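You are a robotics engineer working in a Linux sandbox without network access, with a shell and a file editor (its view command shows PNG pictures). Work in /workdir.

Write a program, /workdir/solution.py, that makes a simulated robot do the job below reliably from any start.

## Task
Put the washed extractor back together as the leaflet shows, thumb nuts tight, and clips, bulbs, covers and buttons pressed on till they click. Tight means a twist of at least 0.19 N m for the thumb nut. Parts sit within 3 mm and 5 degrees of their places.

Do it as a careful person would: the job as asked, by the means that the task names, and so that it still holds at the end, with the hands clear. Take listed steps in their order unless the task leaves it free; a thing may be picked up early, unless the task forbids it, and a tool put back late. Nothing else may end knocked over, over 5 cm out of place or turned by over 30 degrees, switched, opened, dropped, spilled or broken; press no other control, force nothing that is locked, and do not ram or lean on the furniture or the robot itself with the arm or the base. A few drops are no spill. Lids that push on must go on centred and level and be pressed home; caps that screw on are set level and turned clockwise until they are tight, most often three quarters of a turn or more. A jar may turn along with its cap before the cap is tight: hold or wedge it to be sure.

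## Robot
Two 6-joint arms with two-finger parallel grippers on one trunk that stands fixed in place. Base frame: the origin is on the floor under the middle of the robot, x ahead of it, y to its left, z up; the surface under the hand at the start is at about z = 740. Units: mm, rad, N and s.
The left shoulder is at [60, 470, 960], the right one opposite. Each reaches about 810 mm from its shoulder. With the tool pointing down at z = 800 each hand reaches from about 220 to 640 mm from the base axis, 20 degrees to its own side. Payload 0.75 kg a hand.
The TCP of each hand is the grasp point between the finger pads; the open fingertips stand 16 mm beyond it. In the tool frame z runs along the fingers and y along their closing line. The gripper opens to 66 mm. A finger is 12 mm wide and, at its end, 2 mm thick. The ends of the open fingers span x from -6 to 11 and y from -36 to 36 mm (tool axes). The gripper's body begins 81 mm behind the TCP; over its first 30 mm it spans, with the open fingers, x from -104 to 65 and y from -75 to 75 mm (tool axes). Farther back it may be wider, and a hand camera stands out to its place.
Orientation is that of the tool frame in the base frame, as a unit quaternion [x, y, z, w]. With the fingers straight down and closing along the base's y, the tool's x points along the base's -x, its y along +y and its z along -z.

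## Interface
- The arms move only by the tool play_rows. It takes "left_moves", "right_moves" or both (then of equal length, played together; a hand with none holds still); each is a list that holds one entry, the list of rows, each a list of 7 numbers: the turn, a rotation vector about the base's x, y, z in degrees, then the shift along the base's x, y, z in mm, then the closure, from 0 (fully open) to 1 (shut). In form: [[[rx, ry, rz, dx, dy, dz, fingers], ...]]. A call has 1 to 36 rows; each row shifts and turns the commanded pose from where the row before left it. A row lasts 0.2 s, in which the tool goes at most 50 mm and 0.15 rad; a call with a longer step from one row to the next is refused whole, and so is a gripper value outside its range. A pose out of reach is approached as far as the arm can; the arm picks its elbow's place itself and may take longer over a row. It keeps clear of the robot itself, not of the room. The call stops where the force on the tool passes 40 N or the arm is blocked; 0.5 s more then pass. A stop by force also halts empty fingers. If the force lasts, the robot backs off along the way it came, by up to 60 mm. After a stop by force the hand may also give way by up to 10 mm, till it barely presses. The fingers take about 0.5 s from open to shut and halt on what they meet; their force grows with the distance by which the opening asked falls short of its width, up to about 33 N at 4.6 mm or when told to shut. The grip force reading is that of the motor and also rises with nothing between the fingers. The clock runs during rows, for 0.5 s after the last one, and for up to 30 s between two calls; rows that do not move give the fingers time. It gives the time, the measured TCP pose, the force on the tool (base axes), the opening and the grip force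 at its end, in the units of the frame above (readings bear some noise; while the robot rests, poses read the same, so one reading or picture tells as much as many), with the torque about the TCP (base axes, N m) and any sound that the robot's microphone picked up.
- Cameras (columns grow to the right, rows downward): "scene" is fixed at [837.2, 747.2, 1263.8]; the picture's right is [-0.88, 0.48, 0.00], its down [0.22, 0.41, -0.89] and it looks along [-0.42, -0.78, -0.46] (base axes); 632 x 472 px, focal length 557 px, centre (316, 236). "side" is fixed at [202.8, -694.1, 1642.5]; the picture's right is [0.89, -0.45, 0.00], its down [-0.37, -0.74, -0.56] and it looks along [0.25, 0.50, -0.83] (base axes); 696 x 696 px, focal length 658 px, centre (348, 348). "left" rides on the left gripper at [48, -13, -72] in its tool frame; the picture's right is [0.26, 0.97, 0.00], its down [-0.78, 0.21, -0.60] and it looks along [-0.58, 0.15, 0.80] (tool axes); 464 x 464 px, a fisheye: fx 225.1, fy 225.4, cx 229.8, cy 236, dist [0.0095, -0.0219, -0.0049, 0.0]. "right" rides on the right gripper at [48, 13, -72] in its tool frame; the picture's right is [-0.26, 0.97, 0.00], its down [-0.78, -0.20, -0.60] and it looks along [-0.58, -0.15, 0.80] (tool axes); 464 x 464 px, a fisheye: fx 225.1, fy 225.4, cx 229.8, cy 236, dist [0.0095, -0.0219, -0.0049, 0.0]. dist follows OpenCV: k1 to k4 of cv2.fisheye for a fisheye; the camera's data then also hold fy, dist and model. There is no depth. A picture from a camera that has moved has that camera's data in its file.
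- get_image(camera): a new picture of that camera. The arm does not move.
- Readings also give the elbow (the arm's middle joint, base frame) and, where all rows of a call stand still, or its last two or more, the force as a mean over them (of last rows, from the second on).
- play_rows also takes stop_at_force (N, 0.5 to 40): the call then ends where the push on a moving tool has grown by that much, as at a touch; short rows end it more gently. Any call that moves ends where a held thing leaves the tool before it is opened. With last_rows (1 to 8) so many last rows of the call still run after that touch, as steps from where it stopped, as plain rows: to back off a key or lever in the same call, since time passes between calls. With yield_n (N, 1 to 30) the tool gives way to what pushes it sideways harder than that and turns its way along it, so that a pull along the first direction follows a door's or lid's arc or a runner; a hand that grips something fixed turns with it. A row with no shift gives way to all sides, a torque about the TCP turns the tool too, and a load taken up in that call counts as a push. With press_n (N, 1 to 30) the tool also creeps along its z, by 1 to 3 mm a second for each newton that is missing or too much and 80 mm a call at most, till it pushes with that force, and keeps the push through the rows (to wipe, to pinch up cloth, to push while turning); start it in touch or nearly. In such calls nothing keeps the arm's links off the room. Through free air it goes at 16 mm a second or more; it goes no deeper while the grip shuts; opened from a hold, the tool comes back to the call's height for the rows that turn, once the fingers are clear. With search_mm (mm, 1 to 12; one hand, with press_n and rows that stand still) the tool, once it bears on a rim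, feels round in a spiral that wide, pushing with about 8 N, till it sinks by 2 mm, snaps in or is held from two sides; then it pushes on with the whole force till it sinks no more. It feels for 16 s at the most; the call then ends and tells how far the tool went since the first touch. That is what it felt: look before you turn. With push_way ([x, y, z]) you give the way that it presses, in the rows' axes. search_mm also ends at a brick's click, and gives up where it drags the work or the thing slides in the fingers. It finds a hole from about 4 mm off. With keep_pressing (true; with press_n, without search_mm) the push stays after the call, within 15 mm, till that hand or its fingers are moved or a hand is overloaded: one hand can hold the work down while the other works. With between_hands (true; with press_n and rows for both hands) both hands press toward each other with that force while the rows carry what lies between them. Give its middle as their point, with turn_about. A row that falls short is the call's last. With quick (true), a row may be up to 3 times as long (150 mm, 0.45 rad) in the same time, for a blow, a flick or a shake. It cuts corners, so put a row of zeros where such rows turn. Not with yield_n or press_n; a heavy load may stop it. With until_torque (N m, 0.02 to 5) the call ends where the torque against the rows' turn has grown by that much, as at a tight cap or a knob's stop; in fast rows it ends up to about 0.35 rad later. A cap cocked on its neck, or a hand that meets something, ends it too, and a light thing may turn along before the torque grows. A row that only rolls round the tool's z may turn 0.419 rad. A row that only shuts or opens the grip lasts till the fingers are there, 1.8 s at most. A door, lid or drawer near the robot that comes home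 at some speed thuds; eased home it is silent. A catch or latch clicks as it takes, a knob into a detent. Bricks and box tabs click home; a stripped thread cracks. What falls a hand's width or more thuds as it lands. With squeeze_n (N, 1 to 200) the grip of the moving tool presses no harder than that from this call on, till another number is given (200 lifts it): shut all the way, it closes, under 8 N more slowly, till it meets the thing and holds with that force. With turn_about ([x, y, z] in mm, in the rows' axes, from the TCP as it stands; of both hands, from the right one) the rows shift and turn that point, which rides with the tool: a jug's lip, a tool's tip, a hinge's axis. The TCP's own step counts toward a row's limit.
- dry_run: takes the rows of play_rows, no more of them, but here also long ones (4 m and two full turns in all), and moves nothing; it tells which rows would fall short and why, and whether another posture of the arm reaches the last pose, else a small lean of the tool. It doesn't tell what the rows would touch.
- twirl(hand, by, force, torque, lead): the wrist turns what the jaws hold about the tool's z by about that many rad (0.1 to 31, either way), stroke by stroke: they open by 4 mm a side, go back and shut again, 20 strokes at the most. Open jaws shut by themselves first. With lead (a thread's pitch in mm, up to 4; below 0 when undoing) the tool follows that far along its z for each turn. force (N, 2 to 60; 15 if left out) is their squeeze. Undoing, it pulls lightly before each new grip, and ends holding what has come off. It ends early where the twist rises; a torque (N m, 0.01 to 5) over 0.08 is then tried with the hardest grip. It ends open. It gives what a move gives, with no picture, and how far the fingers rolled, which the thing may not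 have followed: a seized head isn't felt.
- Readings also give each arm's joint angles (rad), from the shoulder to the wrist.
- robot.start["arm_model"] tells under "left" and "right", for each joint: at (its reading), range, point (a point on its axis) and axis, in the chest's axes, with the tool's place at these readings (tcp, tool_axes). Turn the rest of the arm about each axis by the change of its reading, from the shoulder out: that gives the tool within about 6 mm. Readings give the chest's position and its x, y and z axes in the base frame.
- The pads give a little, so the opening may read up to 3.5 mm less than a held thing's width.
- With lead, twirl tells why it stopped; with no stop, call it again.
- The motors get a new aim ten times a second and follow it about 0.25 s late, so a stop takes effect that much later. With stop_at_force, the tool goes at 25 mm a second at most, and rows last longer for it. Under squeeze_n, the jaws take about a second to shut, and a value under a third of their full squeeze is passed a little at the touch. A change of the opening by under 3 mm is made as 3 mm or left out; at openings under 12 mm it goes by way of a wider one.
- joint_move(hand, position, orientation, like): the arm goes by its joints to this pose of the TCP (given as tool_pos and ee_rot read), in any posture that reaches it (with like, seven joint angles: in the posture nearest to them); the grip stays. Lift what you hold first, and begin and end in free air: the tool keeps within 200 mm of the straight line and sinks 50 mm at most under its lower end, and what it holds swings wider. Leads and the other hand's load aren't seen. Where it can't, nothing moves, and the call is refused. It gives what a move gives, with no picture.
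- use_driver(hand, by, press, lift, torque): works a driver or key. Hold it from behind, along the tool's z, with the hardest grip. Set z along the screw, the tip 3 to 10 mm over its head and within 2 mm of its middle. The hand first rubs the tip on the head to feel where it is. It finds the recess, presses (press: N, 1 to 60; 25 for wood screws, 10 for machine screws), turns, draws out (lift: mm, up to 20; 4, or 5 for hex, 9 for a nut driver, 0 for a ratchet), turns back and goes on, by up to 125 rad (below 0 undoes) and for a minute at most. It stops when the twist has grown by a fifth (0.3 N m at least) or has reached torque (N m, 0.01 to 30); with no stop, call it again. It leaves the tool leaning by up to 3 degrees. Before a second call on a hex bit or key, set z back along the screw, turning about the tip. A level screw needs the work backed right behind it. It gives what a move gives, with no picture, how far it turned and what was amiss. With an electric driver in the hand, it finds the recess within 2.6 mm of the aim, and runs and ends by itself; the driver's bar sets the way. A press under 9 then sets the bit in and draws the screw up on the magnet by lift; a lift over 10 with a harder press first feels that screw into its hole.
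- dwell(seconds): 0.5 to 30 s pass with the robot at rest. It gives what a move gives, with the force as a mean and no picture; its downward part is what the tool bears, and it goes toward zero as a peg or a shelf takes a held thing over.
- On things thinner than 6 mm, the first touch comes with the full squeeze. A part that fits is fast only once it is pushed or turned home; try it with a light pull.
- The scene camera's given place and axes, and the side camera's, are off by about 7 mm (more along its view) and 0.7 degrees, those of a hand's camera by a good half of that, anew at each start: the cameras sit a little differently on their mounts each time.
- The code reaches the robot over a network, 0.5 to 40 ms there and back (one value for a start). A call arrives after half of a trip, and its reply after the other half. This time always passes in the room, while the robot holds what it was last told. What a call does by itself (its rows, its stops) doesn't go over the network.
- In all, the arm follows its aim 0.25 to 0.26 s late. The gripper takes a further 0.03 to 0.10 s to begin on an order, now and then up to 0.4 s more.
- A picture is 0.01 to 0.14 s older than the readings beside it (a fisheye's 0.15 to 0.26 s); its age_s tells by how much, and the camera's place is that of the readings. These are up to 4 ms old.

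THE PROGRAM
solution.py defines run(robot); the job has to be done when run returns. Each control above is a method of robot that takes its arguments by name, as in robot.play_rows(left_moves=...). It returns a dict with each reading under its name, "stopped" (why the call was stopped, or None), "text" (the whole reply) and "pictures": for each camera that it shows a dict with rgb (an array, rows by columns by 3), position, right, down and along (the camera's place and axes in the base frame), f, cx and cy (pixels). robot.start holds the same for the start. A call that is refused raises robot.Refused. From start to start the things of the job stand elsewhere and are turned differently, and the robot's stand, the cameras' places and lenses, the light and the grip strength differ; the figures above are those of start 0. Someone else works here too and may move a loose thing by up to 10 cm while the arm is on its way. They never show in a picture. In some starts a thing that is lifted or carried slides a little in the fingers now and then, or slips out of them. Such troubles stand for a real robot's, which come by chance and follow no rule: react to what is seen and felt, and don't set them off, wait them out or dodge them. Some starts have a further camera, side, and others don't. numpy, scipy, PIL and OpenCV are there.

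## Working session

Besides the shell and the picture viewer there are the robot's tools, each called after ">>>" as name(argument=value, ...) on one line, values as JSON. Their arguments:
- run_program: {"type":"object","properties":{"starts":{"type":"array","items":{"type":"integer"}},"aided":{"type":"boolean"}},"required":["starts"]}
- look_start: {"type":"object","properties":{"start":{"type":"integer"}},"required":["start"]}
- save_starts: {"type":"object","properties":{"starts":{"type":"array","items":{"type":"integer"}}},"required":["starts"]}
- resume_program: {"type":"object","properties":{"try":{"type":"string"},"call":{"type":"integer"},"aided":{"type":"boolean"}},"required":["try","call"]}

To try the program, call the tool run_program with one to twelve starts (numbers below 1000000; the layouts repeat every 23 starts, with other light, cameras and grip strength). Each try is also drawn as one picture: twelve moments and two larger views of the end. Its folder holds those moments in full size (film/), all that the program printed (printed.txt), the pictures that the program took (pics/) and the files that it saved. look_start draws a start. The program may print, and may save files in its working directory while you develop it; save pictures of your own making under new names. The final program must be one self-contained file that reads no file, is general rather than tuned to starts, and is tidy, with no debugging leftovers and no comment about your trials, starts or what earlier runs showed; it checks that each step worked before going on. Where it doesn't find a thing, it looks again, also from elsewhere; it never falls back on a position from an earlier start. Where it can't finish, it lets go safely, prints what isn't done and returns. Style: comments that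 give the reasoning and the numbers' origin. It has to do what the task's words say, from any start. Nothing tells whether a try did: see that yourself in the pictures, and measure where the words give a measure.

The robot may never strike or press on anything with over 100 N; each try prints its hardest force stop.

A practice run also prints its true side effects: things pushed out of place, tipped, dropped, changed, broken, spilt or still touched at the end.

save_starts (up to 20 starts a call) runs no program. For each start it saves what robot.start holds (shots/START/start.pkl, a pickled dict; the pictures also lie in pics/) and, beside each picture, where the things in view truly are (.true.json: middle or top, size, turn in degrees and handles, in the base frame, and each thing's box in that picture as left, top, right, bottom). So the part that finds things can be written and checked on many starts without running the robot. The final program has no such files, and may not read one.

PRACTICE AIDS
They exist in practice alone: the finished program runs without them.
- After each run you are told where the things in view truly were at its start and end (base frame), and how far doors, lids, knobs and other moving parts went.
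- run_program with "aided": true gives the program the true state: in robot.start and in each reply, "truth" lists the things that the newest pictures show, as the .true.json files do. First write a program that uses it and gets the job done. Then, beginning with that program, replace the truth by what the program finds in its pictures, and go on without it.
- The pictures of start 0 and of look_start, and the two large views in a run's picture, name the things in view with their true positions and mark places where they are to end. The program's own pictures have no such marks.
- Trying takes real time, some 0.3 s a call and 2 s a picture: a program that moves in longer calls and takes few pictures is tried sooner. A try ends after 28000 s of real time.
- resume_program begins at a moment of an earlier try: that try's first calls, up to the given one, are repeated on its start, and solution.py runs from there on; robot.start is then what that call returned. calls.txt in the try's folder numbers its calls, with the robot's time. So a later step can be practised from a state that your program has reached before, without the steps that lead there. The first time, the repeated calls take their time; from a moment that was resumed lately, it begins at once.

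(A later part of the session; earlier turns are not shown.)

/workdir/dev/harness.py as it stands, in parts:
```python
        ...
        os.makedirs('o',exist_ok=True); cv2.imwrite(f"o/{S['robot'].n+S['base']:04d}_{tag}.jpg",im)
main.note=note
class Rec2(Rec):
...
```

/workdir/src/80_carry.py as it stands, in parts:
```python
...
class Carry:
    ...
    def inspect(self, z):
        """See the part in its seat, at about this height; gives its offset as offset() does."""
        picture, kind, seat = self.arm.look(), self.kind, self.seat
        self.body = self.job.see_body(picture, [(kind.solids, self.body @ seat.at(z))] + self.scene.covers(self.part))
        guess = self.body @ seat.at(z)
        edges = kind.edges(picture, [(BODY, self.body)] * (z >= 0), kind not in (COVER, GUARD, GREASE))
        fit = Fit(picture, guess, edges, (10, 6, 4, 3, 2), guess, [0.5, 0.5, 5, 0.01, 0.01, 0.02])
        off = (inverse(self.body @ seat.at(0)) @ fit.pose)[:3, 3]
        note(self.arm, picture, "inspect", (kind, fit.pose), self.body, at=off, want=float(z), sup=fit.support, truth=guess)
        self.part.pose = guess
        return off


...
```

>>> run_program(starts=[12,13,14,15,16,17,18,19,20,21,22,31], aided=true)

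```text
start 12: the program ran to its end; ended at 1103 s after 753 calls; force stops 0; side effects: none; picture: runs/014_start12/film.png
truly, at the start (base frame, mm): countertop extractor middle [516.0, 6.0, 773.0], turned -93.0 degrees; fan impeller middle [398.0, 395.0, 758.0], turned -89.0 degrees; fan guard middle [437.0, -372.0, 754.0], turned -90.0 degrees; charcoal filter middle [616.0, 398.0, 755.0], turned -89.0 degrees; grease filter middle [617.0, 283.0, 755.0], turned -89.0 degrees; charcoal filter middle [620.0, -260.0, 755.0], turned -90.0 degrees; grease filter middle [591.0, -368.0, 755.0], turned -73.0 degrees; grease cup middle [507.0, 406.0, 760.0], turned -89.0 degrees; thumb nut middle [509.0, 330.0, 751.0], turned -37.0 degrees; thumb nut middle [520.0, -285.0, 751.0], turned -90.0 degrees; thumb nut middle [346.0, -167.0, 747.0], turned 63.0 degrees; filter clip middle [518.0, 248.0, 753.0], turned -89.0 degrees; plug-in bulb middle [639.0, 504.0, 748.0], turned 4.0 degrees; lamp cover middle [459.0, 506.0, 757.0], turned 103.0 degrees; filter clip middle [765.0, -390.0, 749.0], turned -25.0 degrees; plug-in bulb middle [325.0, -400.0, 748.0], turned 43.0 degrees
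truly, at the end (base frame, mm): countertop extractor middle [515.0, 9.0, 773.0], turned -93.0 degrees; fan impeller middle [547.0, 8.0, 770.0], turned 73.0 degrees; fan guard middle [548.0, 7.0, 803.0], turned 87.0 degrees; charcoal filter middle [555.0, 126.0, 771.0], turned -93.0 degrees; grease filter middle [554.0, 127.0, 796.0], turned -93.0 degrees; charcoal filter middle [539.0, -114.0, 771.0], turned -93.0 degrees; grease filter middle [541.0, -112.0, 796.0], turned -93.0 degrees; grease cup middle [430.0, -48.0, 790.0], turned 87.0 degrees; thumb nut middle [547.0, 7.0, 786.0], turned 172.0 degrees; thumb nut middle [482.0, 11.0, 808.0], turned 75.0 degrees; thumb nut middle [346.0, -167.0, 747.0], turned 63.0 degrees; filter clip middle [488.0, 130.0, 802.0], turned -62.0 degrees; plug-in bulb middle [440.0, 161.0, 807.0], turned 46.0 degrees; lamp cover middle [440.0, 161.0, 810.0], turned 41.0 degrees; filter clip middle [475.0, -109.0, 802.0], turned 93.0 degrees; plug-in bulb middle [424.0, -135.0, 807.0], turned 141.0 degrees
trying again: the guard isn't where it was
trying again: the charcoal filter isn't where it was
trying again: the charcoal filter doesn't go in
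trying again: no good grip on the charcoal filter
trying again: no good grip on the charcoal filter
END ["can't multiply sequence by non-int of type 'numpy.bool'", "can't multiply sequence by non-int of type 'numpy.bool'", 'no green button is in sight and in reach']

start 13: the program ran to its end; ended at 1312 s after 861 calls; force stops 1, the hardest at 40 N; side effects: none; picture: runs/014_start13/film.png
truly, at the start (base frame, mm): countertop extractor middle [512.0, 60.0, 773.0], turned -90.0 degrees; fan impeller middle [402.0, 450.0, 758.0], turned -90.0 degrees; fan guard middle [437.0, -322.0, 754.0], turned -90.0 degrees; charcoal filter middle [620.0, 450.0, 755.0], turned -90.0 degrees; grease filter middle [620.0, 335.0, 755.0], turned -90.0 degrees; charcoal filter middle [620.0, -210.0, 755.0], turned -90.0 degrees; grease filter middle [620.0, -325.0, 755.0], turned -90.0 degrees; grease cup middle [624.0, 568.0, 756.0], turned -38.0 degrees; thumb nut middle [520.0, 360.0, 751.0], turned -90.0 degrees; thumb nut middle [499.0, -231.0, 751.0], turned 14.0 degrees; thumb nut middle [352.0, -58.0, 747.0], turned -8.0 degrees; filter clip middle [419.0, 336.0, 753.0], turned 155.0 degrees; plug-in bulb middle [659.0, 175.0, 748.0], turned 153.0 degrees; lamp cover middle [505.0, 575.0, 757.0], turned -93.0 degrees; filter clip middle [520.0, -182.0, 753.0], turned -90.0 degrees; plug-in bulb middle [335.0, -118.0, 748.0], turned 53.0 degrees
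truly, at the end (base frame, mm): countertop extractor middle [525.0, 52.0, 773.0], turned -87.0 degrees; fan impeller middle [557.0, 54.0, 770.0], turned -60.0 degrees; fan guard middle [336.0, -9.0, 750.0], turned -45.0 degrees; charcoal filter middle [549.0, 174.0, 771.0], turned -87.0 degrees; grease filter middle [551.0, 173.0, 796.0], turned -87.0 degrees; charcoal filter middle [562.0, -66.0, 771.0], turned -87.0 degrees; grease filter middle [564.0, -65.0, 796.0], turned -87.0 degrees; grease cup middle [446.0, -14.0, 790.0], turned -88.0 degrees; thumb nut middle [484.0, 147.0, 804.0], turned -119.0 degrees; thumb nut middle [499.0, -230.0, 751.0], turned 14.0 degrees; thumb nut middle [557.0, 54.0, 786.0], turned 174.0 degrees; filter clip middle [486.0, 170.0, 802.0], turned 127.0 degrees; plug-in bulb middle [659.0, 175.0, 748.0], turned 153.0 degrees; lamp cover middle [434.0, 195.0, 810.0], turned -149.0 degrees; filter clip middle [499.0, -69.0, 802.0], turned -71.0 degrees; plug-in bulb middle [450.0, -100.0, 807.0], turned 15.0 degrees
trying again: the impeller doesn't go in
trying again: the guard isn't where it was
trying again: the charcoal filter doesn't go in
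trying again: the charcoal filter doesn't go in
trying again: no good grip on the charcoal filter
trying again: no good grip on the charcoal filter
trying again: the grease filter has moved
trying again: the grease filter has moved
trying again: no good grip on the bulb
trying again: the bulb has moved
END ["can't multiply sequence by non-int of type 'numpy.bool'", 'no guard is in sight and in reach', "can't multiply sequence by non-int of type 'numpy.bool'", 'no bulb is in sight and in reach']

start 14: the program ran to its end; ended at 1136 s after 747 calls; force stops 3, the hardest at 44 N; side effects: none; picture: runs/014_start14/film.png
truly, at the start (base frame, mm): countertop extractor middle [470.0, -97.0, 773.0], turned -89.0 degrees; fan impeller middle [342.0, 276.0, 758.0], turned -78.0 degrees; fan guard middle [396.0, -490.0, 754.0], turned -89.0 degrees; charcoal filter middle [555.0, 321.0, 755.0], turned -78.0 degrees; grease filter middle [579.0, 209.0, 755.0], turned -78.0 degrees; charcoal filter middle [576.0, -374.0, 755.0], turned -89.0 degrees; grease filter middle [579.0, -489.0, 755.0], turned -89.0 degrees; grease cup middle [418.0, 446.0, 756.0], turned 106.0 degrees; thumb nut middle [482.0, 251.0, 751.0], turned -177.0 degrees; thumb nut middle [423.0, -390.0, 751.0], turned -119.0 degrees; thumb nut middle [314.0, -244.0, 747.0], turned -14.0 degrees; filter clip middle [301.0, -164.0, 749.0], turned -18.0 degrees; plug-in bulb middle [367.0, 379.0, 748.0], turned -11.0 degrees; lamp cover middle [358.0, 128.0, 761.0], turned -78.0 degrees; filter clip middle [476.0, -348.0, 753.0], turned -89.0 degrees; plug-in bulb middle [642.0, -165.0, 748.0], turned -176.0 degrees
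truly, at the end (base frame, mm): countertop extractor middle [466.0, -101.0, 773.0], turned -88.0 degrees; fan impeller middle [497.0, -100.0, 770.0], turned 91.0 degrees; fan guard middle [497.0, -99.0, 803.0], turned 92.0 degrees; charcoal filter middle [494.0, 19.0, 771.0], turned -89.0 degrees; grease filter middle [495.0, 19.0, 796.0], turned -88.0 degrees; charcoal filter middle [502.0, -221.0, 771.0], turned -88.0 degrees; grease filter middle [500.0, -219.0, 796.0], turned -88.0 degrees; grease cup middle [386.0, -164.0, 790.0], turned 92.0 degrees; thumb nut middle [482.0, 251.0, 751.0], turned -177.0 degrees; thumb nut middle [498.0, -100.0, 785.0], turned -91.0 degrees; thumb nut middle [433.0, -102.0, 807.0], turned -32.0 degrees; filter clip middle [436.0, -222.0, 802.0], turned -34.0 degrees; plug-in bulb middle [378.0, 45.0, 807.0], turned 179.0 degrees; lamp cover middle [378.0, 45.0, 810.0], turned -92.0 degrees; filter clip middle [429.0, 18.0, 802.0], turned -59.0 degrees; plug-in bulb middle [635.0, -203.0, 754.0], turned 95.0 degrees
trying again: the guard isn't where it was
trying again: no good grip on the bulb
trying again: the bulb has moved
trying again: no good grip on the bulb
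trying again: no good grip on the bulb
trying again: no good grip on the bulb
trying again: no good grip on the bulb
trying again: the bulb slipped out
trying again: the bulb has moved
trying again: the bulb has moved
trying again: the bulb has moved
trying again: the bulb has moved
trying again: the bulb has moved
trying again: the bulb has moved
trying again: the grease cup doesn't go in
END ["can't multiply sequence by non-int of type 'numpy.bool'", "can't multiply sequence by non-int of type 'numpy.bool'", 'too many setbacks with the bulb']

start 15: the program ran to its end; ended at 891 s after 610 calls; force stops 4, the hardest at 47 N; side effects: none; picture: runs/014_start15/film.png
truly, at the start (base frame, mm): countertop extractor middle [462.0, -40.0, 773.0], turned -90.0 degrees; fan impeller middle [375.0, 352.0, 758.0], turned 57.0 degrees; fan guard middle [375.0, -424.0, 754.0], turned -92.0 degrees; charcoal filter middle [570.0, 350.0, 755.0], turned -90.0 degrees; grease filter middle [570.0, 235.0, 755.0], turned -90.0 degrees; charcoal filter middle [562.0, -318.0, 755.0], turned -92.0 degrees; grease filter middle [558.0, -433.0, 755.0], turned -92.0 degrees; grease cup middle [428.0, 480.0, 756.0], turned -173.0 degrees; thumb nut middle [470.0, 260.0, 751.0], turned -90.0 degrees; thumb nut middle [461.0, -340.0, 751.0], turned -92.0 degrees; thumb nut middle [310.0, -186.0, 747.0], turned 99.0 degrees; filter clip middle [299.0, -67.0, 749.0], turned 35.0 degrees; plug-in bulb middle [298.0, 121.0, 748.0], turned -136.0 degrees; lamp cover middle [278.0, 59.0, 757.0], turned -99.0 degrees; filter clip middle [441.0, -272.0, 753.0], turned -130.0 degrees; plug-in bulb middle [612.0, -104.0, 748.0], turned -109.0 degrees
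truly, at the end (base frame, mm): countertop extractor middle [461.0, -40.0, 773.0], turned -90.0 degrees; fan impeller middle [494.0, -40.0, 770.0], turned -167.0 degrees; fan guard middle [493.0, -40.0, 803.0], turned 91.0 degrees; charcoal filter middle [495.0, 81.0, 771.0], turned -90.0 degrees; grease filter middle [492.0, 79.0, 796.0], turned -90.0 degrees; charcoal filter middle [494.0, -159.0, 771.0], turned -90.0 degrees; grease filter middle [493.0, -159.0, 796.0], turned -90.0 degrees; grease cup middle [378.0, -103.0, 790.0], turned -90.0 degrees; thumb nut middle [407.0, -6.0, 799.0], turned -129.0 degrees; thumb nut middle [493.0, -40.0, 786.0], turned 106.0 degrees; thumb nut middle [310.0, -186.0, 747.0], turned 99.0 degrees; filter clip middle [429.0, 81.0, 802.0], turned -70.0 degrees; plug-in bulb middle [379.0, 109.0, 807.0], turned -103.0 degrees; lamp cover middle [379.0, 109.0, 810.0], turned -136.0 degrees; filter clip middle [428.0, -159.0, 802.0], turned -161.0 degrees; plug-in bulb middle [612.0, -104.0, 748.0], turned -109.0 degrees
trying again: no good grip on the bulb
trying again: the bulb has moved
trying again: the bulb has moved
trying again: no good grip on the bulb
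trying again: the lamp cover has moved
END ["can't multiply sequence by non-int of type 'numpy.bool'", "can't multiply sequence by non-int of type 'numpy.bool'", 'no bulb is in sight and in reach']

start 16: the program ran to its end; ended at 1223 s after 838 calls; force stops 0; side effects: extractor nut1 on the floor; picture: runs/014_start16/film.png
truly, at the start (base frame, mm): countertop extractor middle [512.0, 10.0, 773.0], turned -90.0 degrees; fan impeller middle [402.0, 400.0, 758.0], turned -90.0 degrees; fan guard middle [437.0, -372.0, 754.0], turned -90.0 degrees; charcoal filter middle [535.0, 411.0, 755.0], turned -93.0 degrees; grease filter middle [620.0, 285.0, 755.0], turned -90.0 degrees; charcoal filter middle [642.0, -263.0, 755.0], turned -2.0 degrees; grease filter middle [620.0, -375.0, 755.0], turned -90.0 degrees; grease cup middle [498.0, 542.0, 756.0], turned -48.0 degrees; thumb nut middle [520.0, 310.0, 751.0], turned -90.0 degrees; thumb nut middle [531.0, -264.0, 751.0], turned -147.0 degrees; thumb nut middle [415.0, -277.0, 751.0], turned -96.0 degrees; filter clip middle [427.0, 520.0, 749.0], turned -60.0 degrees; plug-in bulb middle [312.0, 275.0, 748.0], turned 169.0 degrees; lamp cover middle [387.0, 252.0, 761.0], turned -90.0 degrees; filter clip middle [333.0, -148.0, 749.0], turned -8.0 degrees; plug-in bulb middle [392.0, -476.0, 748.0], turned -88.0 degrees
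truly, at the end (base frame, mm): countertop extractor middle [526.0, 1.0, 773.0], turned -89.0 degrees; fan impeller middle [558.0, 2.0, 770.0], turned 66.0 degrees; fan guard middle [559.0, 1.0, 803.0], turned 91.0 degrees; charcoal filter middle [554.0, 121.0, 771.0], turned 92.0 degrees; grease filter middle [556.0, 122.0, 796.0], turned -88.0 degrees; charcoal filter middle [560.0, -120.0, 771.0], turned -89.0 degrees; grease filter middle [560.0, -119.0, 796.0], turned -89.0 degrees; grease cup middle [444.0, -63.0, 790.0], turned -88.0 degrees; thumb nut middle [558.0, 2.0, 786.0], turned -48.0 degrees; thumb nut middle [29.0, 2624.0, 13.0], turned 42.0 degrees; thumb nut middle [415.0, -277.0, 751.0], turned -96.0 degrees; filter clip middle [491.0, 120.0, 802.0], turned -113.0 degrees; plug-in bulb middle [440.0, 147.0, 807.0], turned -147.0 degrees; lamp cover middle [440.0, 147.0, 810.0], turned -28.0 degrees; filter clip middle [496.0, -120.0, 802.0], turned -9.0 degrees; plug-in bulb middle [447.0, -149.0, 807.0], turned 122.0 degrees
trying again: the bulb has moved
trying again: the bulb has moved
trying again: the bulb doesn't go in
trying again: the grease cup doesn't go in
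END ["can't multiply sequence by non-int of type 'numpy.bool'", "can't multiply sequence by non-int of type 'numpy.bool'"]

start 17: the program crashed; ended at 630 s after 451 calls; force stops 0; side effects: none; picture: runs/014_start17/film.png
truly, at the start (base frame, mm): countertop extractor middle [535.0, -148.0, 773.0], turned -87.0 degrees; fan impeller middle [435.0, 244.0, 758.0], turned -10.0 degrees; fan guard middle [437.0, -522.0, 754.0], turned -90.0 degrees; charcoal filter middle [620.0, 250.0, 755.0], turned -90.0 degrees; grease filter middle [620.0, 135.0, 755.0], turned -90.0 degrees; charcoal filter middle [620.0, -410.0, 755.0], turned -90.0 degrees; grease filter middle [620.0, -525.0, 755.0], turned -90.0 degrees; grease cup middle [654.0, 367.0, 756.0], turned 28.0 degrees; thumb nut middle [473.0, 158.0, 751.0], turned 8.0 degrees; thumb nut middle [489.0, -430.0, 751.0], turned 50.0 degrees; thumb nut middle [326.0, -515.0, 747.0], turned 15.0 degrees; filter clip middle [322.0, -88.0, 749.0], turned -50.0 degrees; plug-in bulb middle [391.0, 151.0, 752.0], turned -120.0 degrees; lamp cover middle [412.0, 101.0, 761.0], turned -15.0 degrees; filter clip middle [520.0, -382.0, 753.0], turned -90.0 degrees; plug-in bulb middle [715.0, -365.0, 748.0], turned -49.0 degrees
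truly, at the end (base frame, mm): countertop extractor middle [533.0, -149.0, 773.0], turned -87.0 degrees; fan impeller middle [565.0, -147.0, 770.0], turned -66.0 degrees; fan guard middle [566.0, -147.0, 803.0], turned 93.0 degrees; charcoal filter middle [556.0, -26.0, 771.0], turned -86.0 degrees; grease filter middle [480.0, 175.0, 768.0], turned -117.0 degrees; charcoal filter middle [570.0, -267.0, 771.0], turned -87.0 degrees; grease filter middle [572.0, -266.0, 796.0], turned -87.0 degrees; grease cup middle [654.0, 367.0, 756.0], turned 28.0 degrees; thumb nut middle [473.0, 157.0, 751.0], turned 7.0 degrees; thumb nut middle [565.0, -147.0, 786.0], turned -80.0 degrees; thumb nut middle [500.0, -151.0, 807.0], turned 21.0 degrees; filter clip middle [323.0, -87.0, 749.0], turned -50.0 degrees; plug-in bulb middle [395.0, 149.0, 752.0], turned -30.0 degrees; lamp cover middle [412.0, 101.0, 761.0], turned -15.0 degrees; filter clip middle [520.0, -382.0, 753.0], turned -90.0 degrees; plug-in bulb middle [715.0, -365.0, 748.0], turned -49.0 degrees
od grip on the grease filter
Traceback (most recent call last):
  File "solution.py", line 3, in run
    def run(robot): full(robot)
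                    ~~~~^^^^^^^
  File "/workdir/dev/harness.py", line 81, in full
    save(job,'end'); job.stand_clear(); log('END',bad); print('END',bad)
                     ~~~~~~~~~~~~~~~^^
  File "/workdir/dev/main.py", line 1814, in stand_clear
    self.travel(arm, arm.parking)
    ~~~~~~~~~~~^^^^^^^^^^^^^^^^^^
  File "/workdir/dev/main.py", line 1699, in travel
    self.travel(other, other.parking)
    ~~~~~~~~~~~^^^^^^^^^^^^^^^^^^^^^^
  File "/workdir/dev/main.py", line 1699, in travel
    self.travel(other, other.parking)
    ~~~~~~~~~~~^^^^^^^^^^^^^^^^^^^^^^
  File "/workdir/dev/main.py", line 1699, in travel
    self.travel(other, other.parking)
    ~~~~~~~~~~~^^^^^^^^^^^^^^^^^^^^^^
  File "/workdir/dev/main.py", line 1698, in travel
    if other is not arm and norm(gap(other.pose, other.parking)[:3]) > 40:
                                 ~~~^^^^^^^^^^^^^^^^^^^^^^^^^^^
  File "/workdir/dev/main.py", line 78, in gap
    return np.r_[D[:3, 3], to_rotvec(D[:3, :3])]
                           ~~~~~~~~~^^^^^^^^^^^
  File "/workdir/dev/main.py", line 34, in to_rotvec
    return Rotation.from_matrix(R).as_rotvec()
           ~~~~~~~~~~~~~~~~~~~~^^^
  File "scipy/spatial/transform/_rotation.pyx", line 1151, in scipy.spatial.transform._rotation.Rotation.from_matrix
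RecursionError: maximum recursion depth exceeded

start 18: the program ran to its end; ended at 1922 s after 1121 calls; force stops 21, the hardest at 50 N; side effects: extractor wheel is still touched; picture: runs/014_start18/film.png
truly, at the start (base frame, mm): countertop extractor middle [471.0, -96.0, 773.0], turned -93.0 degrees; fan impeller middle [352.0, 300.0, 758.0], turned -90.0 degrees; fan guard middle [398.0, -500.0, 754.0], turned -90.0 degrees; charcoal filter middle [570.0, 300.0, 755.0], turned -90.0 degrees; grease filter middle [570.0, 185.0, 755.0], turned -90.0 degrees; charcoal filter middle [581.0, -387.0, 755.0], turned -90.0 degrees; grease filter middle [582.0, -502.0, 755.0], turned -90.0 degrees; grease cup middle [494.0, 414.0, 756.0], turned -39.0 degrees; thumb nut middle [487.0, 236.0, 751.0], turned -99.0 degrees; thumb nut middle [481.0, -413.0, 751.0], turned -90.0 degrees; thumb nut middle [379.0, -374.0, 751.0], turned -52.0 degrees; filter clip middle [444.0, 157.0, 753.0], turned -105.0 degrees; plug-in bulb middle [308.0, 12.0, 748.0], turned -81.0 degrees; lamp cover middle [327.0, 188.0, 761.0], turned -65.0 degrees; filter clip middle [289.0, -274.0, 749.0], turned 118.0 degrees; plug-in bulb middle [303.0, -177.0, 748.0], turned 113.0 degrees
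truly, at the end (base frame, mm): countertop extractor middle [463.0, -89.0, 773.0], turned -92.0 degrees; fan impeller middle [378.0, -548.0, 1002.0], turned 89.0 degrees; fan guard middle [496.0, -90.0, 804.0], turned 87.0 degrees; charcoal filter middle [500.0, 28.0, 771.0], turned -92.0 degrees; grease filter middle [500.0, 31.0, 796.0], turned -92.0 degrees; charcoal filter middle [489.0, -210.0, 771.0], turned -92.0 degrees; grease filter middle [489.0, -209.0, 796.0], turned -93.0 degrees; grease cup middle [314.0, 77.0, 756.0], turned -162.0 degrees; thumb nut middle [487.0, 236.0, 751.0], turned -99.0 degrees; thumb nut middle [495.0, -90.0, 786.0], turned -76.0 degrees; thumb nut middle [430.0, -88.0, 808.0], turned -176.0 degrees; filter clip middle [435.0, 32.0, 802.0], turned -106.0 degrees; plug-in bulb middle [349.0, 91.0, 748.0], turned -174.0 degrees; lamp cover middle [386.0, 63.0, 810.0], turned -119.0 degrees; filter clip middle [425.0, -207.0, 802.0], turned 100.0 degrees; plug-in bulb middle [387.0, 62.0, 808.0], turned -32.0 degrees
trying again: the impeller isn't where it was
trying again: the guard isn't where it was
trying again: the guard doesn't go in
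trying again: the guard has moved
trying again: the grease filter doesn't go in
trying again: the bulb has moved
trying again: the bulb has moved
trying again: no good grip on the bulb
trying again: the bulb has moved
trying again: no good grip on the bulb
trying again: no good grip on the bulb
trying again: the bulb has moved
trying again: the bulb isn't where it was
trying again: no good grip on the bulb
trying again: no good grip on the bulb
trying again: no good grip on the bulb
trying again: no good grip on the bulb
trying again: no good grip on the bulb
trying again: no good grip on the bulb
trying again: no good grip on the lamp cover
trying again: the lamp cover has moved
trying again: the grease cup has moved
trying again: the grease cup has moved
trying again: the grease cup isn't where it was
trying again: the grease cup has moved
trying again: the grease cup doesn't go in
trying again: no good grip on the grease cup
trying again: the grease cup doesn't go in
trying again: the green button has moved
trying again: no good grip on the green button
trying again: no good grip on the green button
trying again: no good grip on the green button
trying again: no good grip on the green button
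trying again: no good grip on the green button
trying again: no good grip on the green button
trying again: the green button doesn't go in
END ['no impeller is in sight and in reach', "can't multiply sequence by non-int of type 'numpy.bool'", "can't multiply sequence by non-int of type 'numpy.bool'", 'too many setbacks with the bulb', 'too many setbacks with the grease cup', 'too many setbacks with the green button']

start 19: the program ran to its end; ended at 1122 s after 704 calls; force stops 0; side effects: none; picture: runs/014_start19/film.png
truly, at the start (base frame, mm): countertop extractor middle [469.0, -150.0, 773.0], turned -92.0 degrees; fan impeller middle [349.0, 232.0, 758.0], turned -88.0 degrees; fan guard middle [387.0, -522.0, 754.0], turned -90.0 degrees; charcoal filter middle [567.0, 238.0, 755.0], turned -88.0 degrees; grease filter middle [570.0, 123.0, 755.0], turned -88.0 degrees; charcoal filter middle [570.0, -410.0, 755.0], turned -90.0 degrees; grease filter middle [570.0, -525.0, 755.0], turned -90.0 degrees; grease cup middle [385.0, 136.0, 760.0], turned 176.0 degrees; thumb nut middle [469.0, 146.0, 751.0], turned -88.0 degrees; thumb nut middle [481.0, -421.0, 751.0], turned -168.0 degrees; thumb nut middle [272.0, -432.0, 747.0], turned -138.0 degrees; filter clip middle [372.0, 76.0, 753.0], turned -126.0 degrees; plug-in bulb middle [289.0, -239.0, 748.0], turned -3.0 degrees; lamp cover middle [301.0, -84.0, 757.0], turned 9.0 degrees; filter clip middle [307.0, -377.0, 753.0], turned 163.0 degrees; plug-in bulb middle [440.0, -640.0, 748.0], turned -47.0 degrees
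truly, at the end (base frame, mm): countertop extractor middle [468.0, -151.0, 773.0], turned -92.0 degrees; fan impeller middle [500.0, -152.0, 770.0], turned -139.0 degrees; fan guard middle [500.0, -153.0, 803.0], turned -92.0 degrees; charcoal filter middle [504.0, -31.0, 771.0], turned -92.0 degrees; grease filter middle [503.0, -31.0, 796.0], turned -92.0 degrees; charcoal filter middle [497.0, -270.0, 771.0], turned -92.0 degrees; grease filter middle [494.0, -272.0, 796.0], turned -93.0 degrees; grease cup middle [384.0, -209.0, 790.0], turned 88.0 degrees; thumb nut middle [469.0, 146.0, 751.0], turned -88.0 degrees; thumb nut middle [500.0, -152.0, 785.0], turned -129.0 degrees; thumb nut middle [435.0, -150.0, 807.0], turned -135.0 degrees; filter clip middle [440.0, -30.0, 802.0], turned -173.0 degrees; plug-in bulb middle [380.0, -296.0, 807.0], turned -71.0 degrees; lamp cover middle [391.0, 0.0, 810.0], turned -18.0 degrees; filter clip middle [431.0, -270.0, 802.0], turned -170.0 degrees; plug-in bulb middle [391.0, 0.0, 808.0], turned 167.0 degrees
trying again: the impeller isn't where it was
trying again: no good grip on the charcoal filter
trying again: the charcoal filter has moved
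trying again: the charcoal filter has moved
trying again: the bulb doesn't go in
END ["can't multiply sequence by non-int of type 'numpy.bool'", "can't multiply sequence by non-int of type 'numpy.bool'", "the bulb doesn't click", 'no green button is in sight and in reach']

start 20: the program ran to its end; ended at 1471 s after 939 calls; force stops 0; side effects: none; picture: runs/014_start20/film.png
truly, at the start (base frame, mm): countertop extractor middle [544.0, -50.0, 773.0], turned -91.0 degrees; fan impeller middle [507.0, 463.0, 754.0], turned 8.0 degrees; fan guard middle [437.0, -422.0, 754.0], turned -90.0 degrees; charcoal filter middle [620.0, 350.0, 755.0], turned -90.0 degrees; grease filter middle [620.0, 235.0, 755.0], turned -90.0 degrees; charcoal filter middle [620.0, -310.0, 755.0], turned -90.0 degrees; grease filter middle [620.0, -425.0, 755.0], turned -90.0 degrees; grease cup middle [639.0, 459.0, 756.0], turned 21.0 degrees; thumb nut middle [514.0, 320.0, 751.0], turned 135.0 degrees; thumb nut middle [520.0, -335.0, 751.0], turned -90.0 degrees; thumb nut middle [314.0, -285.0, 747.0], turned -132.0 degrees; filter clip middle [357.0, 330.0, 753.0], turned -51.0 degrees; plug-in bulb middle [320.0, 278.0, 748.0], turned 40.0 degrees; lamp cover middle [361.0, 92.0, 757.0], turned 133.0 degrees; filter clip middle [438.0, -334.0, 753.0], turned -100.0 degrees; plug-in bulb middle [345.0, -186.0, 748.0], turned 166.0 degrees
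truly, at the end (base frame, mm): countertop extractor middle [537.0, -47.0, 773.0], turned -89.0 degrees; fan impeller middle [569.0, -47.0, 770.0], turned -95.0 degrees; fan guard middle [568.0, -47.0, 803.0], turned 91.0 degrees; charcoal filter middle [567.0, 74.0, 771.0], turned -89.0 degrees; grease filter middle [567.0, 75.0, 796.0], turned -89.0 degrees; charcoal filter middle [569.0, -166.0, 771.0], turned -89.0 degrees; grease filter middle [571.0, -167.0, 796.0], turned -89.0 degrees; grease cup middle [454.0, -112.0, 790.0], turned -88.0 degrees; thumb nut middle [513.0, 320.0, 751.0], turned 135.0 degrees; thumb nut middle [569.0, -47.0, 786.0], turned 88.0 degrees; thumb nut middle [504.0, -48.0, 808.0], turned 140.0 degrees; filter clip middle [501.0, 72.0, 802.0], turned -12.0 degrees; plug-in bulb middle [456.0, -197.0, 807.0], turned -92.0 degrees; lamp cover middle [451.0, 99.0, 810.0], turned 105.0 degrees; filter clip middle [506.0, -168.0, 802.0], turned -83.0 degrees; plug-in bulb middle [451.0, 99.0, 807.0], turned -165.0 degrees
trying again: the charcoal filter doesn't go in
trying again: the charcoal filter doesn't go in
trying again: the lamp cover has moved
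trying again: the grease cup isn't where it was
trying again: the grease cup has moved
trying again: the grease cup isn't where it was
trying again: the grease cup doesn't go in
trying again: the grease cup doesn't go in
END ["can't multiply sequence by non-int of type 'numpy.bool'", "can't multiply sequence by non-int of type 'numpy.bool'"]

start 21: the program ran to its end; ended at 1065 s after 714 calls; force stops 0; side effects: none; picture: runs/014_start21/film.png
truly, at the start (base frame, mm): countertop extractor middle [476.0, -101.0, 773.0], turned -92.0 degrees; fan impeller middle [342.0, 298.0, 758.0], turned -90.0 degrees; fan guard middle [390.0, -514.0, 754.0], turned -89.0 degrees; charcoal filter middle [560.0, 296.0, 755.0], turned -90.0 degrees; grease filter middle [559.0, 181.0, 755.0], turned -90.0 degrees; charcoal filter middle [572.0, -400.0, 755.0], turned -89.0 degrees; grease filter middle [550.0, -513.0, 755.0], turned -81.0 degrees; grease cup middle [507.0, 428.0, 756.0], turned -2.0 degrees; thumb nut middle [425.0, 211.0, 751.0], turned 124.0 degrees; thumb nut middle [455.0, -420.0, 751.0], turned 66.0 degrees; thumb nut middle [301.0, -278.0, 747.0], turned 69.0 degrees; filter clip middle [425.0, 152.0, 753.0], turned 95.0 degrees; plug-in bulb middle [473.0, 336.0, 752.0], turned 73.0 degrees; lamp cover middle [351.0, 198.0, 761.0], turned 175.0 degrees; filter clip middle [629.0, -215.0, 749.0], turned 69.0 degrees; plug-in bulb middle [316.0, -172.0, 748.0], turned -61.0 degrees
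truly, at the end (base frame, mm): countertop extractor middle [476.0, -102.0, 773.0], turned -92.0 degrees; fan impeller middle [507.0, -103.0, 770.0], turned -174.0 degrees; fan guard middle [507.0, -104.0, 802.0], turned 88.0 degrees; charcoal filter middle [511.0, 18.0, 771.0], turned -92.0 degrees; grease filter middle [510.0, 18.0, 796.0], turned -92.0 degrees; charcoal filter middle [504.0, -222.0, 771.0], turned -91.0 degrees; grease filter middle [503.0, -222.0, 796.0], turned -92.0 degrees; grease cup middle [391.0, -163.0, 790.0], turned 89.0 degrees; thumb nut middle [425.0, 211.0, 751.0], turned 123.0 degrees; thumb nut middle [489.0, -126.0, 766.0], turned -173.0 degrees; thumb nut middle [443.0, -101.0, 807.0], turned 29.0 degrees; filter clip middle [446.0, 19.0, 802.0], turned 96.0 degrees; plug-in bulb middle [388.0, -248.0, 807.0], turned -48.0 degrees; lamp cover middle [397.0, 48.0, 810.0], turned 178.0 degrees; filter clip middle [439.0, -221.0, 802.0], turned 98.0 degrees; plug-in bulb middle [397.0, 48.0, 807.0], turned -169.0 degrees
trying again: the guard isn't where it was
trying again: the charcoal filter has moved
trying again: the charcoal filter has moved
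trying again: no good grip on the clip
trying again: the clip isn't where it was
trying again: the grease cup isn't where it was
trying again: the grease cup doesn't go in
END ["can't multiply sequence by non-int of type 'numpy.bool'", "can't multiply sequence by non-int of type 'numpy.bool'"]

start 22: the program ran to its end; ended at 3494 s after 1834 calls; force stops 4, the hardest at 40 N; side effects: extractor charcoal l on the floor; extractor lens r on the floor; picture: runs/014_start22/film.png
truly, at the start (base frame, mm): countertop extractor middle [545.0, -142.0, 773.0], turned -88.0 degrees; fan impeller middle [446.0, 257.0, 758.0], turned -97.0 degrees; fan guard middle [493.0, -552.0, 754.0], turned -89.0 degrees; charcoal filter middle [670.0, 250.0, 755.0], turned -90.0 degrees; grease filter middle [670.0, 135.0, 755.0], turned -90.0 degrees; charcoal filter middle [673.0, -435.0, 755.0], turned -89.0 degrees; grease filter middle [676.0, -550.0, 755.0], turned -89.0 degrees; grease cup middle [566.0, 280.0, 760.0], turned -22.0 degrees; thumb nut middle [564.0, 130.0, 751.0], turned -136.0 degrees; thumb nut middle [537.0, -442.0, 751.0], turned -23.0 degrees; thumb nut middle [380.0, -475.0, 747.0], turned 127.0 degrees; filter clip middle [660.0, 356.0, 749.0], turned -130.0 degrees; plug-in bulb middle [533.0, 341.0, 748.0], turned -55.0 degrees; lamp cover middle [424.0, 101.0, 761.0], turned -122.0 degrees; filter clip middle [582.0, -402.0, 753.0], turned 0.0 degrees; plug-in bulb middle [704.0, -176.0, 748.0], turned 43.0 degrees
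truly, at the end (base frame, mm): countertop extractor middle [542.0, -144.0, 773.0], turned -87.0 degrees; fan impeller middle [530.0, -31.0, 811.0], turned 84.0 degrees; fan guard middle [573.0, -143.0, 803.0], turned 93.0 degrees; charcoal filter middle [71.0, -294.0, 11.0], turned -107.0 degrees; grease filter middle [607.0, 15.0, 803.0], turned -144.0 degrees; charcoal filter middle [580.0, -262.0, 771.0], turned -87.0 degrees; grease filter middle [580.0, -261.0, 796.0], turned -88.0 degrees; grease cup middle [463.0, -209.0, 790.0], turned -86.0 degrees; thumb nut middle [564.0, 130.0, 751.0], turned -136.0 degrees; thumb nut middle [574.0, -142.0, 786.0], turned -176.0 degrees; thumb nut middle [509.0, -145.0, 807.0], turned 140.0 degrees; filter clip middle [654.0, 373.0, 750.0], turned -54.0 degrees; plug-in bulb middle [466.0, -295.0, 807.0], turned 160.0 degrees; lamp cover middle [452.0, 0.0, 810.0], turned -43.0 degrees; filter clip middle [514.0, -265.0, 802.0], turned 2.0 degrees; plug-in bulb middle [704.0, -176.0, 748.0], turned 43.0 degrees
was
trying again: the guard isn't where it was
trying again: the charcoal filter isn't where it was
trying again: the charcoal filter doesn't go in
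trying again: no good grip on the charcoal filter
trying again: the charcoal filter doesn't go in
trying again: the charcoal filter doesn't go in
trying again: the charcoal filter doesn't go in
trying again: the charcoal filter doesn't go in
trying again: the charcoal filter doesn't go in
trying again: the charcoal filter doesn't go in
trying again: the charcoal filter doesn't go in
trying again: the charcoal filter doesn't go in
trying again: the charcoal filter doesn't go in
trying again: the charcoal filter doesn't go in
trying again: the grease filter has moved
trying again: the grease filter isn't where it was
trying again: the grease filter isn't where it was
trying again: the grease filter isn't where it was
trying again: the grease filter isn't where it was
trying again: the grease filter isn't where it was
trying again: the grease filter isn't where it was
trying again: the grease filter isn't where it was
trying again: the grease filter isn't where it was
trying again: the grease filter isn't where it was
trying again: the grease filter isn't where it was
trying again: the grease filter isn't where it was
trying again: the grease filter isn't where it was
trying again: the grease filter isn't where it was
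trying again: the clip doesn't go in
trying again: no good grip on the clip
trying again: no good grip on the clip
trying again: no good grip on the clip
trying again: no good grip on the clip
trying again: the clip has moved
trying again: the clip isn't where it was
trying again: the clip isn't where it was
trying again: no good grip on the clip
trying again: no good grip on the clip
trying again: no good grip on the clip
trying again: the clip isn't where it was
trying again: no good grip on the clip
trying again: no good grip on the clip
trying again: no good grip on the clip
trying again: the bulb doesn't go in
trying again: the bulb doesn't go in
trying again: the lamp cover isn't where it was
trying again: the grease cup doesn't go in
END ['no impeller is in sight and in reach', "can't multiply sequence by non-int of type 'numpy.bool'", "can't multiply sequence by non-int of type 'numpy.bool'", 'too many setbacks with the charcoal filter', 'too many setbacks with the grease filter', 'too many setbacks with the clip', 'no bulb is in sight and in reach', 'no lamp cover is in sight and in reach']

start 31: the program ran to its end; ended at 2933 s after 1672 calls; force stops 5, the hardest at 43 N; side effects: none; picture: runs/014_start31/film.png
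truly, at the start (base frame, mm): countertop extractor middle [455.0, -64.0, 773.0], turned 6.0 degrees; fan impeller middle [440.0, 350.0, 758.0], turned -14.0 degrees; fan guard middle [387.0, -422.0, 754.0], turned -90.0 degrees; charcoal filter middle [570.0, 350.0, 755.0], turned -90.0 degrees; grease filter middle [570.0, 235.0, 755.0], turned -90.0 degrees; charcoal filter middle [570.0, -310.0, 755.0], turned -90.0 degrees; grease filter middle [570.0, -425.0, 755.0], turned -90.0 degrees; grease cup middle [519.0, 465.0, 756.0], turned -159.0 degrees; thumb nut middle [480.0, 232.0, 751.0], turned -16.0 degrees; thumb nut middle [470.0, -335.0, 751.0], turned -90.0 degrees; thumb nut middle [314.0, -340.0, 751.0], turned -90.0 degrees; filter clip middle [344.0, 123.0, 749.0], turned -162.0 degrees; plug-in bulb middle [307.0, 471.0, 748.0], turned -142.0 degrees; lamp cover middle [424.0, 114.0, 757.0], turned -79.0 degrees; filter clip middle [580.0, -530.0, 749.0], turned -73.0 degrees; plug-in bulb middle [262.0, -244.0, 748.0], turned 89.0 degrees
truly, at the end (base frame, mm): countertop extractor middle [455.0, -71.0, 773.0], turned 8.0 degrees; fan impeller middle [451.0, -39.0, 770.0], turned 144.0 degrees; fan guard middle [452.0, -39.0, 803.0], turned 8.0 degrees; charcoal filter middle [330.0, -56.0, 771.0], turned -172.0 degrees; grease filter middle [329.0, -55.0, 796.0], turned 8.0 degrees; charcoal filter middle [309.0, -73.0, 808.0], turned 98.0 degrees; grease filter middle [569.0, -24.0, 796.0], turned -172.0 degrees; grease cup middle [530.0, -143.0, 790.0], turned 8.0 degrees; thumb nut middle [480.0, 232.0, 751.0], turned -16.0 degrees; thumb nut middle [451.0, -39.0, 786.0], turned 82.0 degrees; thumb nut middle [460.0, -104.0, 807.0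], turned 1.0 degrees; filter clip middle [579.0, -87.0, 802.0], turned 177.0 degrees; plug-in bulb middle [320.0, -174.0, 807.0], turned 114.0 degrees; lamp cover middle [424.0, 114.0, 757.0], turned -79.0 degrees; filter clip middle [341.0, -120.0, 802.0], turned -45.0 degrees; plug-in bulb middle [613.0, -133.0, 807.0], turned -178.0 degrees
trying again: no good grip on the charcoal filter
trying again: no good grip on the charcoal filter
trying again: no good grip on the charcoal filter
trying again: no good grip on the charcoal filter
trying again: the charcoal filter isn't where it was
trying again: the charcoal filter isn't where it was
trying again: the charcoal filter isn't where it was
trying again: the charcoal filter isn't where it was
trying again: the charcoal filter isn't where it was
trying again: the grease filter doesn't go in
trying again: the grease filter doesn't go in
trying again: the grease filter doesn't go in
trying again: the grease filter doesn't go in
trying again: the grease filter doesn't go in
trying again: the grease filter doesn't go in
trying again: the grease filter doesn't go in
trying again: the grease filter doesn't go in
trying again: the grease filter doesn't go in
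trying again: the grease filter has moved
trying again: the grease filter isn't where it was
trying again: the grease filter doesn't go in
trying again: the grease filter doesn't go in
trying again: the clip doesn't go in
END ["can't multiply sequence by non-int of type 'numpy.bool'", "can't multiply sequence by non-int of type 'numpy.bool'", 'no charcoal filter is in sight and in reach', "the lamp cover doesn't click"]
```

```bash
cd /workdir && sed -i 's/^main.note=note$/main.note=note; main.print=lambda *a:None/' dev/harness.py && sed -i 's/\[(BODY, self.body)\] \* (z >= 0)/[(BODY, self.body)] if z >= 0 else []/' src/80_carry.py
cat > tools/ev.sh <<'EOF'
#!/bin/bash
# ev.sh RUN from to : compact notes between call numbers
awk -v a=$2 -v b=$3 '$1+0>=a && $1+0<=b && $1 ~ /^[0-9]+$/' /workdir/runs/$1/notes.txt | grep -v -e checkpoint | sed 's/stopped in row \([0-9]*\) ([a-z]* hand): it sank.*/sank/; s/ force=.*//; s/-0\.0\b/0/g; s/\.0\b//g; s/  */ /g; s/ thumb / /; s/ filter//' | cut -d' ' -f1,3- | awk '{ if ($3=="lower") {printf "%s", (l? "":$1" lower") substr($0,index($0,"at=")+3); l=1} else {if(l) print ""; l=0; print substr($0,1,200)} }'
EOF
chmod +x tools/ev.sh; grep -h -e ' find ' runs/014*/notes.txt | awk '{for(i=1;i<=NF;i++) if($i ~ /^merit=/){split($i,a,"="); if(a[2]<0.5) print $5,$6}}' | sed 's/ merit.*//' | sort | uniq -c; grep -e SETBACK -e FAILED -e 'slipped' runs/014_start1[2-9]/notes.txt runs/014_start2[01]/notes.txt | grep -v Traceback | sed 's/runs.014_start//; s/.notes.txt//; s/ t[0-9]* - SETBACK  why=the//; s/ t[0-9]* - SETBACK  why=//' | awk -F: '{if($1!=p) printf "\n%s: ",$1; p=$1; printf "%s; ",$2}' | sed 's/no good grip on the/NG/g; s/isn.t where it was/LOST/g; s/doesn.t go in/STUCK/g; s/has moved/MV/g; s/ filter//g'
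```

```text
     12 bulb
      9 charcoal filter
     26 clip
     22 grease cup
     37 grease filter
      7 guard
      4 impeller
      1 lamp cover

12: 173 guard LOST; 269 charcoal LOST; 355 charcoal STUCK; 366NG charcoal; 375NG charcoal; 728 t1070 FAILED no green button is in sight and in reach; 
13: 112 impeller STUCK; 225 guard LOST; 303 t509 FAILED no guard is in sight and in reach; 422 charcoal STUCK; 481 charcoal STUCK; 491NG charcoal; 503NG charcoal; 577 grease MV; 579 grease MV; 656NG bulb; 673 bulb MV; 718 t1128 FAILED no bulb is in sight and in reach; 
14: 146 guard LOST; 365NG bulb; 431 bulb MV; 441NG bulb; 451NG bulb; 461NG bulb; 472NG bulb; 493 bulb slipped out; 501 bulb MV; 505 bulb MV; 507 bulb MV; 511 bulb MV; 515 bulb MV; 517 bulb MV; 517 t803 FAILED too many setbacks with the bulb; 644 grease cup STUCK; 
15: 388NG bulb; 390 bulb MV; 392 bulb MV; 402NG bulb; 461 t699 FAILED no bulb is in sight and in reach; 463 lamp cover MV; 
16: 506 bulb MV; 510 bulb MV; 559 bulb STUCK; 735 grease cup STUCK; 
17: 170 guard LOST; 275 charcoal MV; 358 grease LOST; 362 grease MV; 364 grease LOST; 383NG grease; 388 grease MV; 390 grease MV; 392 grease MV; 403NG grease; 414NG grease; 416 grease MV; 418 grease MV; 423 grease MV; 428 grease MV; 439NG grease; 439 t613 FAILED too many setbacks with the grease; 
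18: 84 impeller LOST; 151 t261 FAILED no impeller is in sight and in reach; 205 guard LOST; 259 guard STUCK; 261 guard MV; 452 grease STUCK; 519 bulb MV; 539 bulb MV; 569NG bulb; 571 bulb MV; 638NG bulb; 648NG bulb; 650 bulb MV; 653 bulb LOST; 667NG bulb; 678NG bulb; 689NG bulb; 699NG bulb; 710NG bulb; 721NG bulb; 721 t1223 FAILED too many setbacks with the bulb; 732NG lamp cover; 769 lamp cover MV; 800 grease cup MV; 802 grease cup MV; 806 grease cup LOST; 826 grease cup MV; 869 grease cup STUCK; 879NG grease cup; 932 grease cup STUCK; 932 t1621 FAILED too many setbacks with the grease cup; 963 green button MV; 974NG green button; 985NG green button; 995NG green button; 1006NG green button; 1017NG green button; 1027NG green button; 1083 green button STUCK; 1083 t1868 FAILED too many setbacks with the green button; 
19: 68 impeller LOST; 263NG charcoal; 267 charcoal MV; 271 charcoal MV; 435 bulb STUCK; 564 t913 FAILED the bulb doesn't click; 681 t1086 FAILED no green button is in sight and in reach; 
20: 320 charcoal STUCK; 399 charcoal STUCK; 656 lamp cover MV; 722 grease cup LOST; 731 grease cup MV; 734 grease cup LOST; 790 grease cup STUCK; 845 grease cup STUCK; 
21: 159 guard LOST; 233 charcoal MV; 235 charcoal MV; 364NG clip; 367 clip LOST; 547 grease cup LOST; 601 grease cup STUCK; 
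```

```bash
cd /workdir && tools/ev.sh 014_start12 165 182; tools/ev.sh 014_start14 140 152; tools/ev.sh 014_start21 150 165;  tools/ev.sh 014_start19 60 80; ls runs/014_start12/o | sed -n 12,24p | tr '\n' ' '
```

```text
165 l stroke by=75.00 before=[-1.7 0.1 -16.1] after=[0.3 -0.3 -15.7] start=0.01 twist=0.14 F=[-11.3 8.1 0.5] w=23.30 true=[548,5,786] y173 t0
167 - body sup=0.83 n=236 off=[-0.7 1.2 0.6 -0.1 -0.1 -0.1]
167 FAILED Traceback (most recent call last):
167 r MOVE guard at=[441.1 -371.9 743.4] tilts=[-35 -35] cost=148.39 to=seat
170 r find guard merit=0.83 moved=[0.4 -1.4 -0.4 -0.1 0.1 0.5]
173 r find guard merit=0.00 moved=[-0.2 0.1 0 0 0 1]
173 - SETBACK why=the guard isn't where it was
175 r search guard found=[('guard', [427, -309, 743], 0.84)]
175 r MOVE guard at=[427.1 -309 743] tilts=[-35 -35] cost=148.82 to=seat
177 r find guard merit=0.84 moved=[0.6 -0.7 0.5 -0.1 0 0.2]
179 r find guard merit=0.83 moved=[0.2 0.7 -0.4 0.1 0.2 0.1]
140 r stroke by=240.00 before=[0.8 -0.9 -16.5] after=[1 -1.8 -16.4] start=0.07 twist=0.22 F=[10.1 7 -0.6] w=23.50 true=[501,-98,785] y-92 t0
142 - body sup=0.95 n=254 off=[2.3 0.1 0.5 0.1 0.2 -0.5]
142 FAILED Traceback (most recent call last):
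142 r MOVE guard at=[405.4 -486.1 746] tilts=[8.2 8] cost=55.06 to=seat
144 r find guard merit=0.86 moved=[-1.3 1.4 -0.1 -0.2 -0.1 -0.3]
146 r find guard merit=0.35 moved=[-1.1 0 0.6 -0.2 -0.1 -0.1]
146 - SETBACK why=the guard isn't where it was
148 r search guard found=[('guard', [404, -487, 746], 0.85)]
148 r MOVE guard at=[404.4 -487.4 746] tilts=[7.9 8] cost=57.59 to=seat
150 r find guard merit=0.87 moved=[-1.6 0.1 -0.2 0 0 0]
152 r find guard merit=0.86 moved=[-0.1 0 -0.1 0 -0.1 -0.1]
153 r stroke by=240.00 before=[0.9 -0.8 -14.9] after=[2.4 -0.1 -14.9] start=0.16 twist=0.11 F=[-7.9 -7.7 -6.5] w=5.50 true=
155 - body sup=0.95 n=270 off=[0.5 -0.7 0.1 -0.3 0.1 0.1]
155 FAILED Traceback (most recent call last):
155 r MOVE guard at=[391.3 -513 742.1] tilts=[8 8] cost=54.91 to=seat
157 r find guard merit=0.72 moved=[1.1 -1.4 0.2 -0.2 0.1 -0.2]
159 r find guard merit=0.23 moved=[0.6 0.4 0.4 -0.1 0 0.1]
159 - SETBACK why=the guard isn't where it was
161 r search guard found=[('guard', [392, -512, 744], 0.83)]
161 r MOVE guard at=[391.7 -511.9 743.5] tilts=[8 8] cost=57.36 to=seat
163 r find guard merit=0.91 moved=[1.8 0.6 -0.9 0.1 0.1 0]
165 r find guard merit=0.76 moved=[-0.1 0.2 -0.4 0 0 0.2]
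64 survey 19 [ 474. -151.] [] []
64 l MOVE impeller at=[353.8 231.9 742.5] tilts=[0 0] cost=127.19 to=[280 0 740]
66 l find impeller merit=0.99 moved=[-1.7 -0.2 0.9 -0.1 -0.1 0]
68 l find impeller merit=0.02 moved=[-0.7 -0.1 -0.4 0 0 0]
68 - SETBACK why=the impeller isn't where it was
70 l search impeller found=[('impeller', [410, 218, 744], 0.92)]
70 l MOVE impeller at=[410.5 218.1 743.7] tilts=[0.1 0] cost=127.27 to=[280 0 740]
72 l find impeller merit=0.98 moved=[-0.3 0.8 -0.6 -0.1 0 0]
74 l find impeller merit=0.98 moved=[-0.1 0 1 -0.1 0 0]
76 l grip off=[0.4 0.2 0.2 0.1 0.3 0] missed=0.39 width=20.90 want=22
79 l sight impeller held=0.90 slid=[0.2 0.2 -0.9 0 -0.2 0] w=20.90
0170_find.jpg 0173_find.jpg 0175_search.jpg 0177_find.jpg 0179_find.jpg 0186_sight.jpg 0188_sight.jpg 0197_inspect.jpg 0199_find.jpg 0201_find.jpg 0209_sight.jpg 0211_sight.jpg 0219_inspect.jpg 
```

```bash
cd /workdir && cat tools/mont.py | head -20; grep -e ' find ' runs/014_start1[2-9]/notes.txt runs/014_start2[01]/notes.txt | awk '{for(i=1;i<=NF;i++) if($i ~ /^merit=/){split($i,a,"="); if(a[2]<0.6) print $1,$5,a[2]}}' | sed 's/runs.014_start//; s/.notes.txt//' | tr '\n' ';'; python3 tools/mont.py v/m1.png 3 464 runs/014_start14/o/0146_find.jpg runs/014_start21/o/0159_find.jpg runs/014_start12/o/0269_find.jpg runs/014_start20/o/0722_find.jpg runs/014_start21/o/0547_find.jpg runs/014_start21/o/0367_find.jpg
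```

```text
import cv2,numpy as np,sys,os
def mont(files,out,cols=3,size=640,crop=None):
    t=[]
    for f in files:
        im=cv2.imread(f) if isinstance(f,str) else f
        if crop: im=im[crop[1]:crop[3],crop[0]:crop[2]]
        im=cv2.resize(im,(size,int(size*im.shape[0]/im.shape[1])),interpolation=cv2.INTER_CUBIC)
        if isinstance(f,str): cv2.putText(im,os.path.basename(f)[:-4],(5,20),0,.6,(0,0,255),2)
        t.append(im)
    h=max(a.shape[0] for a in t)
    t=[np.pad(a,((0,h-a.shape[0]),(0,0),(0,0))) for a in t]
    while len(t)%cols: t.append(np.zeros_like(t[0]))
    cv2.imwrite(out,np.vstack([np.hstack(t[i:i+cols]) for i in range(0,len(t),cols)]))
if __name__=='__main__':
    mont(sys.argv[4:],sys.argv[1],int(sys.argv[2]),int(sys.argv[3]))
12:173 guard 0.00;12:269 charcoal 0.00;12:564 bulb 0.59;13:225 guard 0.12;14:146 guard 0.35;14:381 bulb 0.59;14:466 bulb 0.59;14:476 bulb 0.53;14:501 bulb 0.44;14:503 bulb 0.47;14:505 bulb 0.45;14:507 bulb 0.44;14:509 bulb 0.38;14:511 bulb 0.47;14:513 bulb 0.55;14:515 bulb 0.47;14:517 bulb 0.47;14:581 grease 0.40;14:583 grease 0.38;15:390 bulb 0.49;15:392 bulb 0.54;16:283 charcoal 0.59;16:407 bulb 0.57;16:409 bulb 0.58;16:506 bulb 0.56;16:510 bulb 0.58;16:682 grease 0.42;16:685 grease 0.44;16:737 grease 0.56;16:739 grease 0.50;17:170 guard 0.15;17:358 grease 0.34;17:362 grease 0.36;17:364 grease 0.34;17:374 grease 0.55;17:385 grease 0.36;17:388 grease 0.39;17:390 grease 0.37;17:392 grease 0.38;17:394 grease 0.40;17:397 grease 0.36;17:405 grease 0.39;17:408 grease 0.39;17:416 grease 0.39;17:418 grease 0.40;17:420 grease 0.40;17:423 grease 0.41;17:425 grease 0.41;17:428 grease 0.40;17:430 grease 0.41;17:433 grease 0.42;18:81 impeller 0.42;18:84 impeller 0.24;18:205 guard 0.27;18:524 bulb 0.48;18:544 bulb 0.42;18:575 bulb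 0.57;18:650 bulb 0.57;18:653 bulb 0.00;18:712 bulb 0.57;18:715 bulb 0.54;18:797 grease 0.42;18:800 grease 0.40;18:804 grease 0.53;18:806 grease 0.31;18:810 grease 0.51;18:812 grease 0.46;18:826 grease 0.42;18:830 grease 0.45;19:68 impeller 0.02;19:166 guard 0.55;19:232 charcoal 0.39;19:624 grease 0.47;19:626 grease 0.42;20:704 grease 0.46;20:722 grease 0.30;20:728 grease 0.46;20:731 grease 0.40;20:734 grease 0.10;20:742 grease 0.43;21:159 guard 0.23;21:367 clip 0.00;21:396 bulb 0.58;21:449 bulb 0.56;21:547 grease 0.29;21:556 grease 0.48;21:680 yellow 0.56;
```

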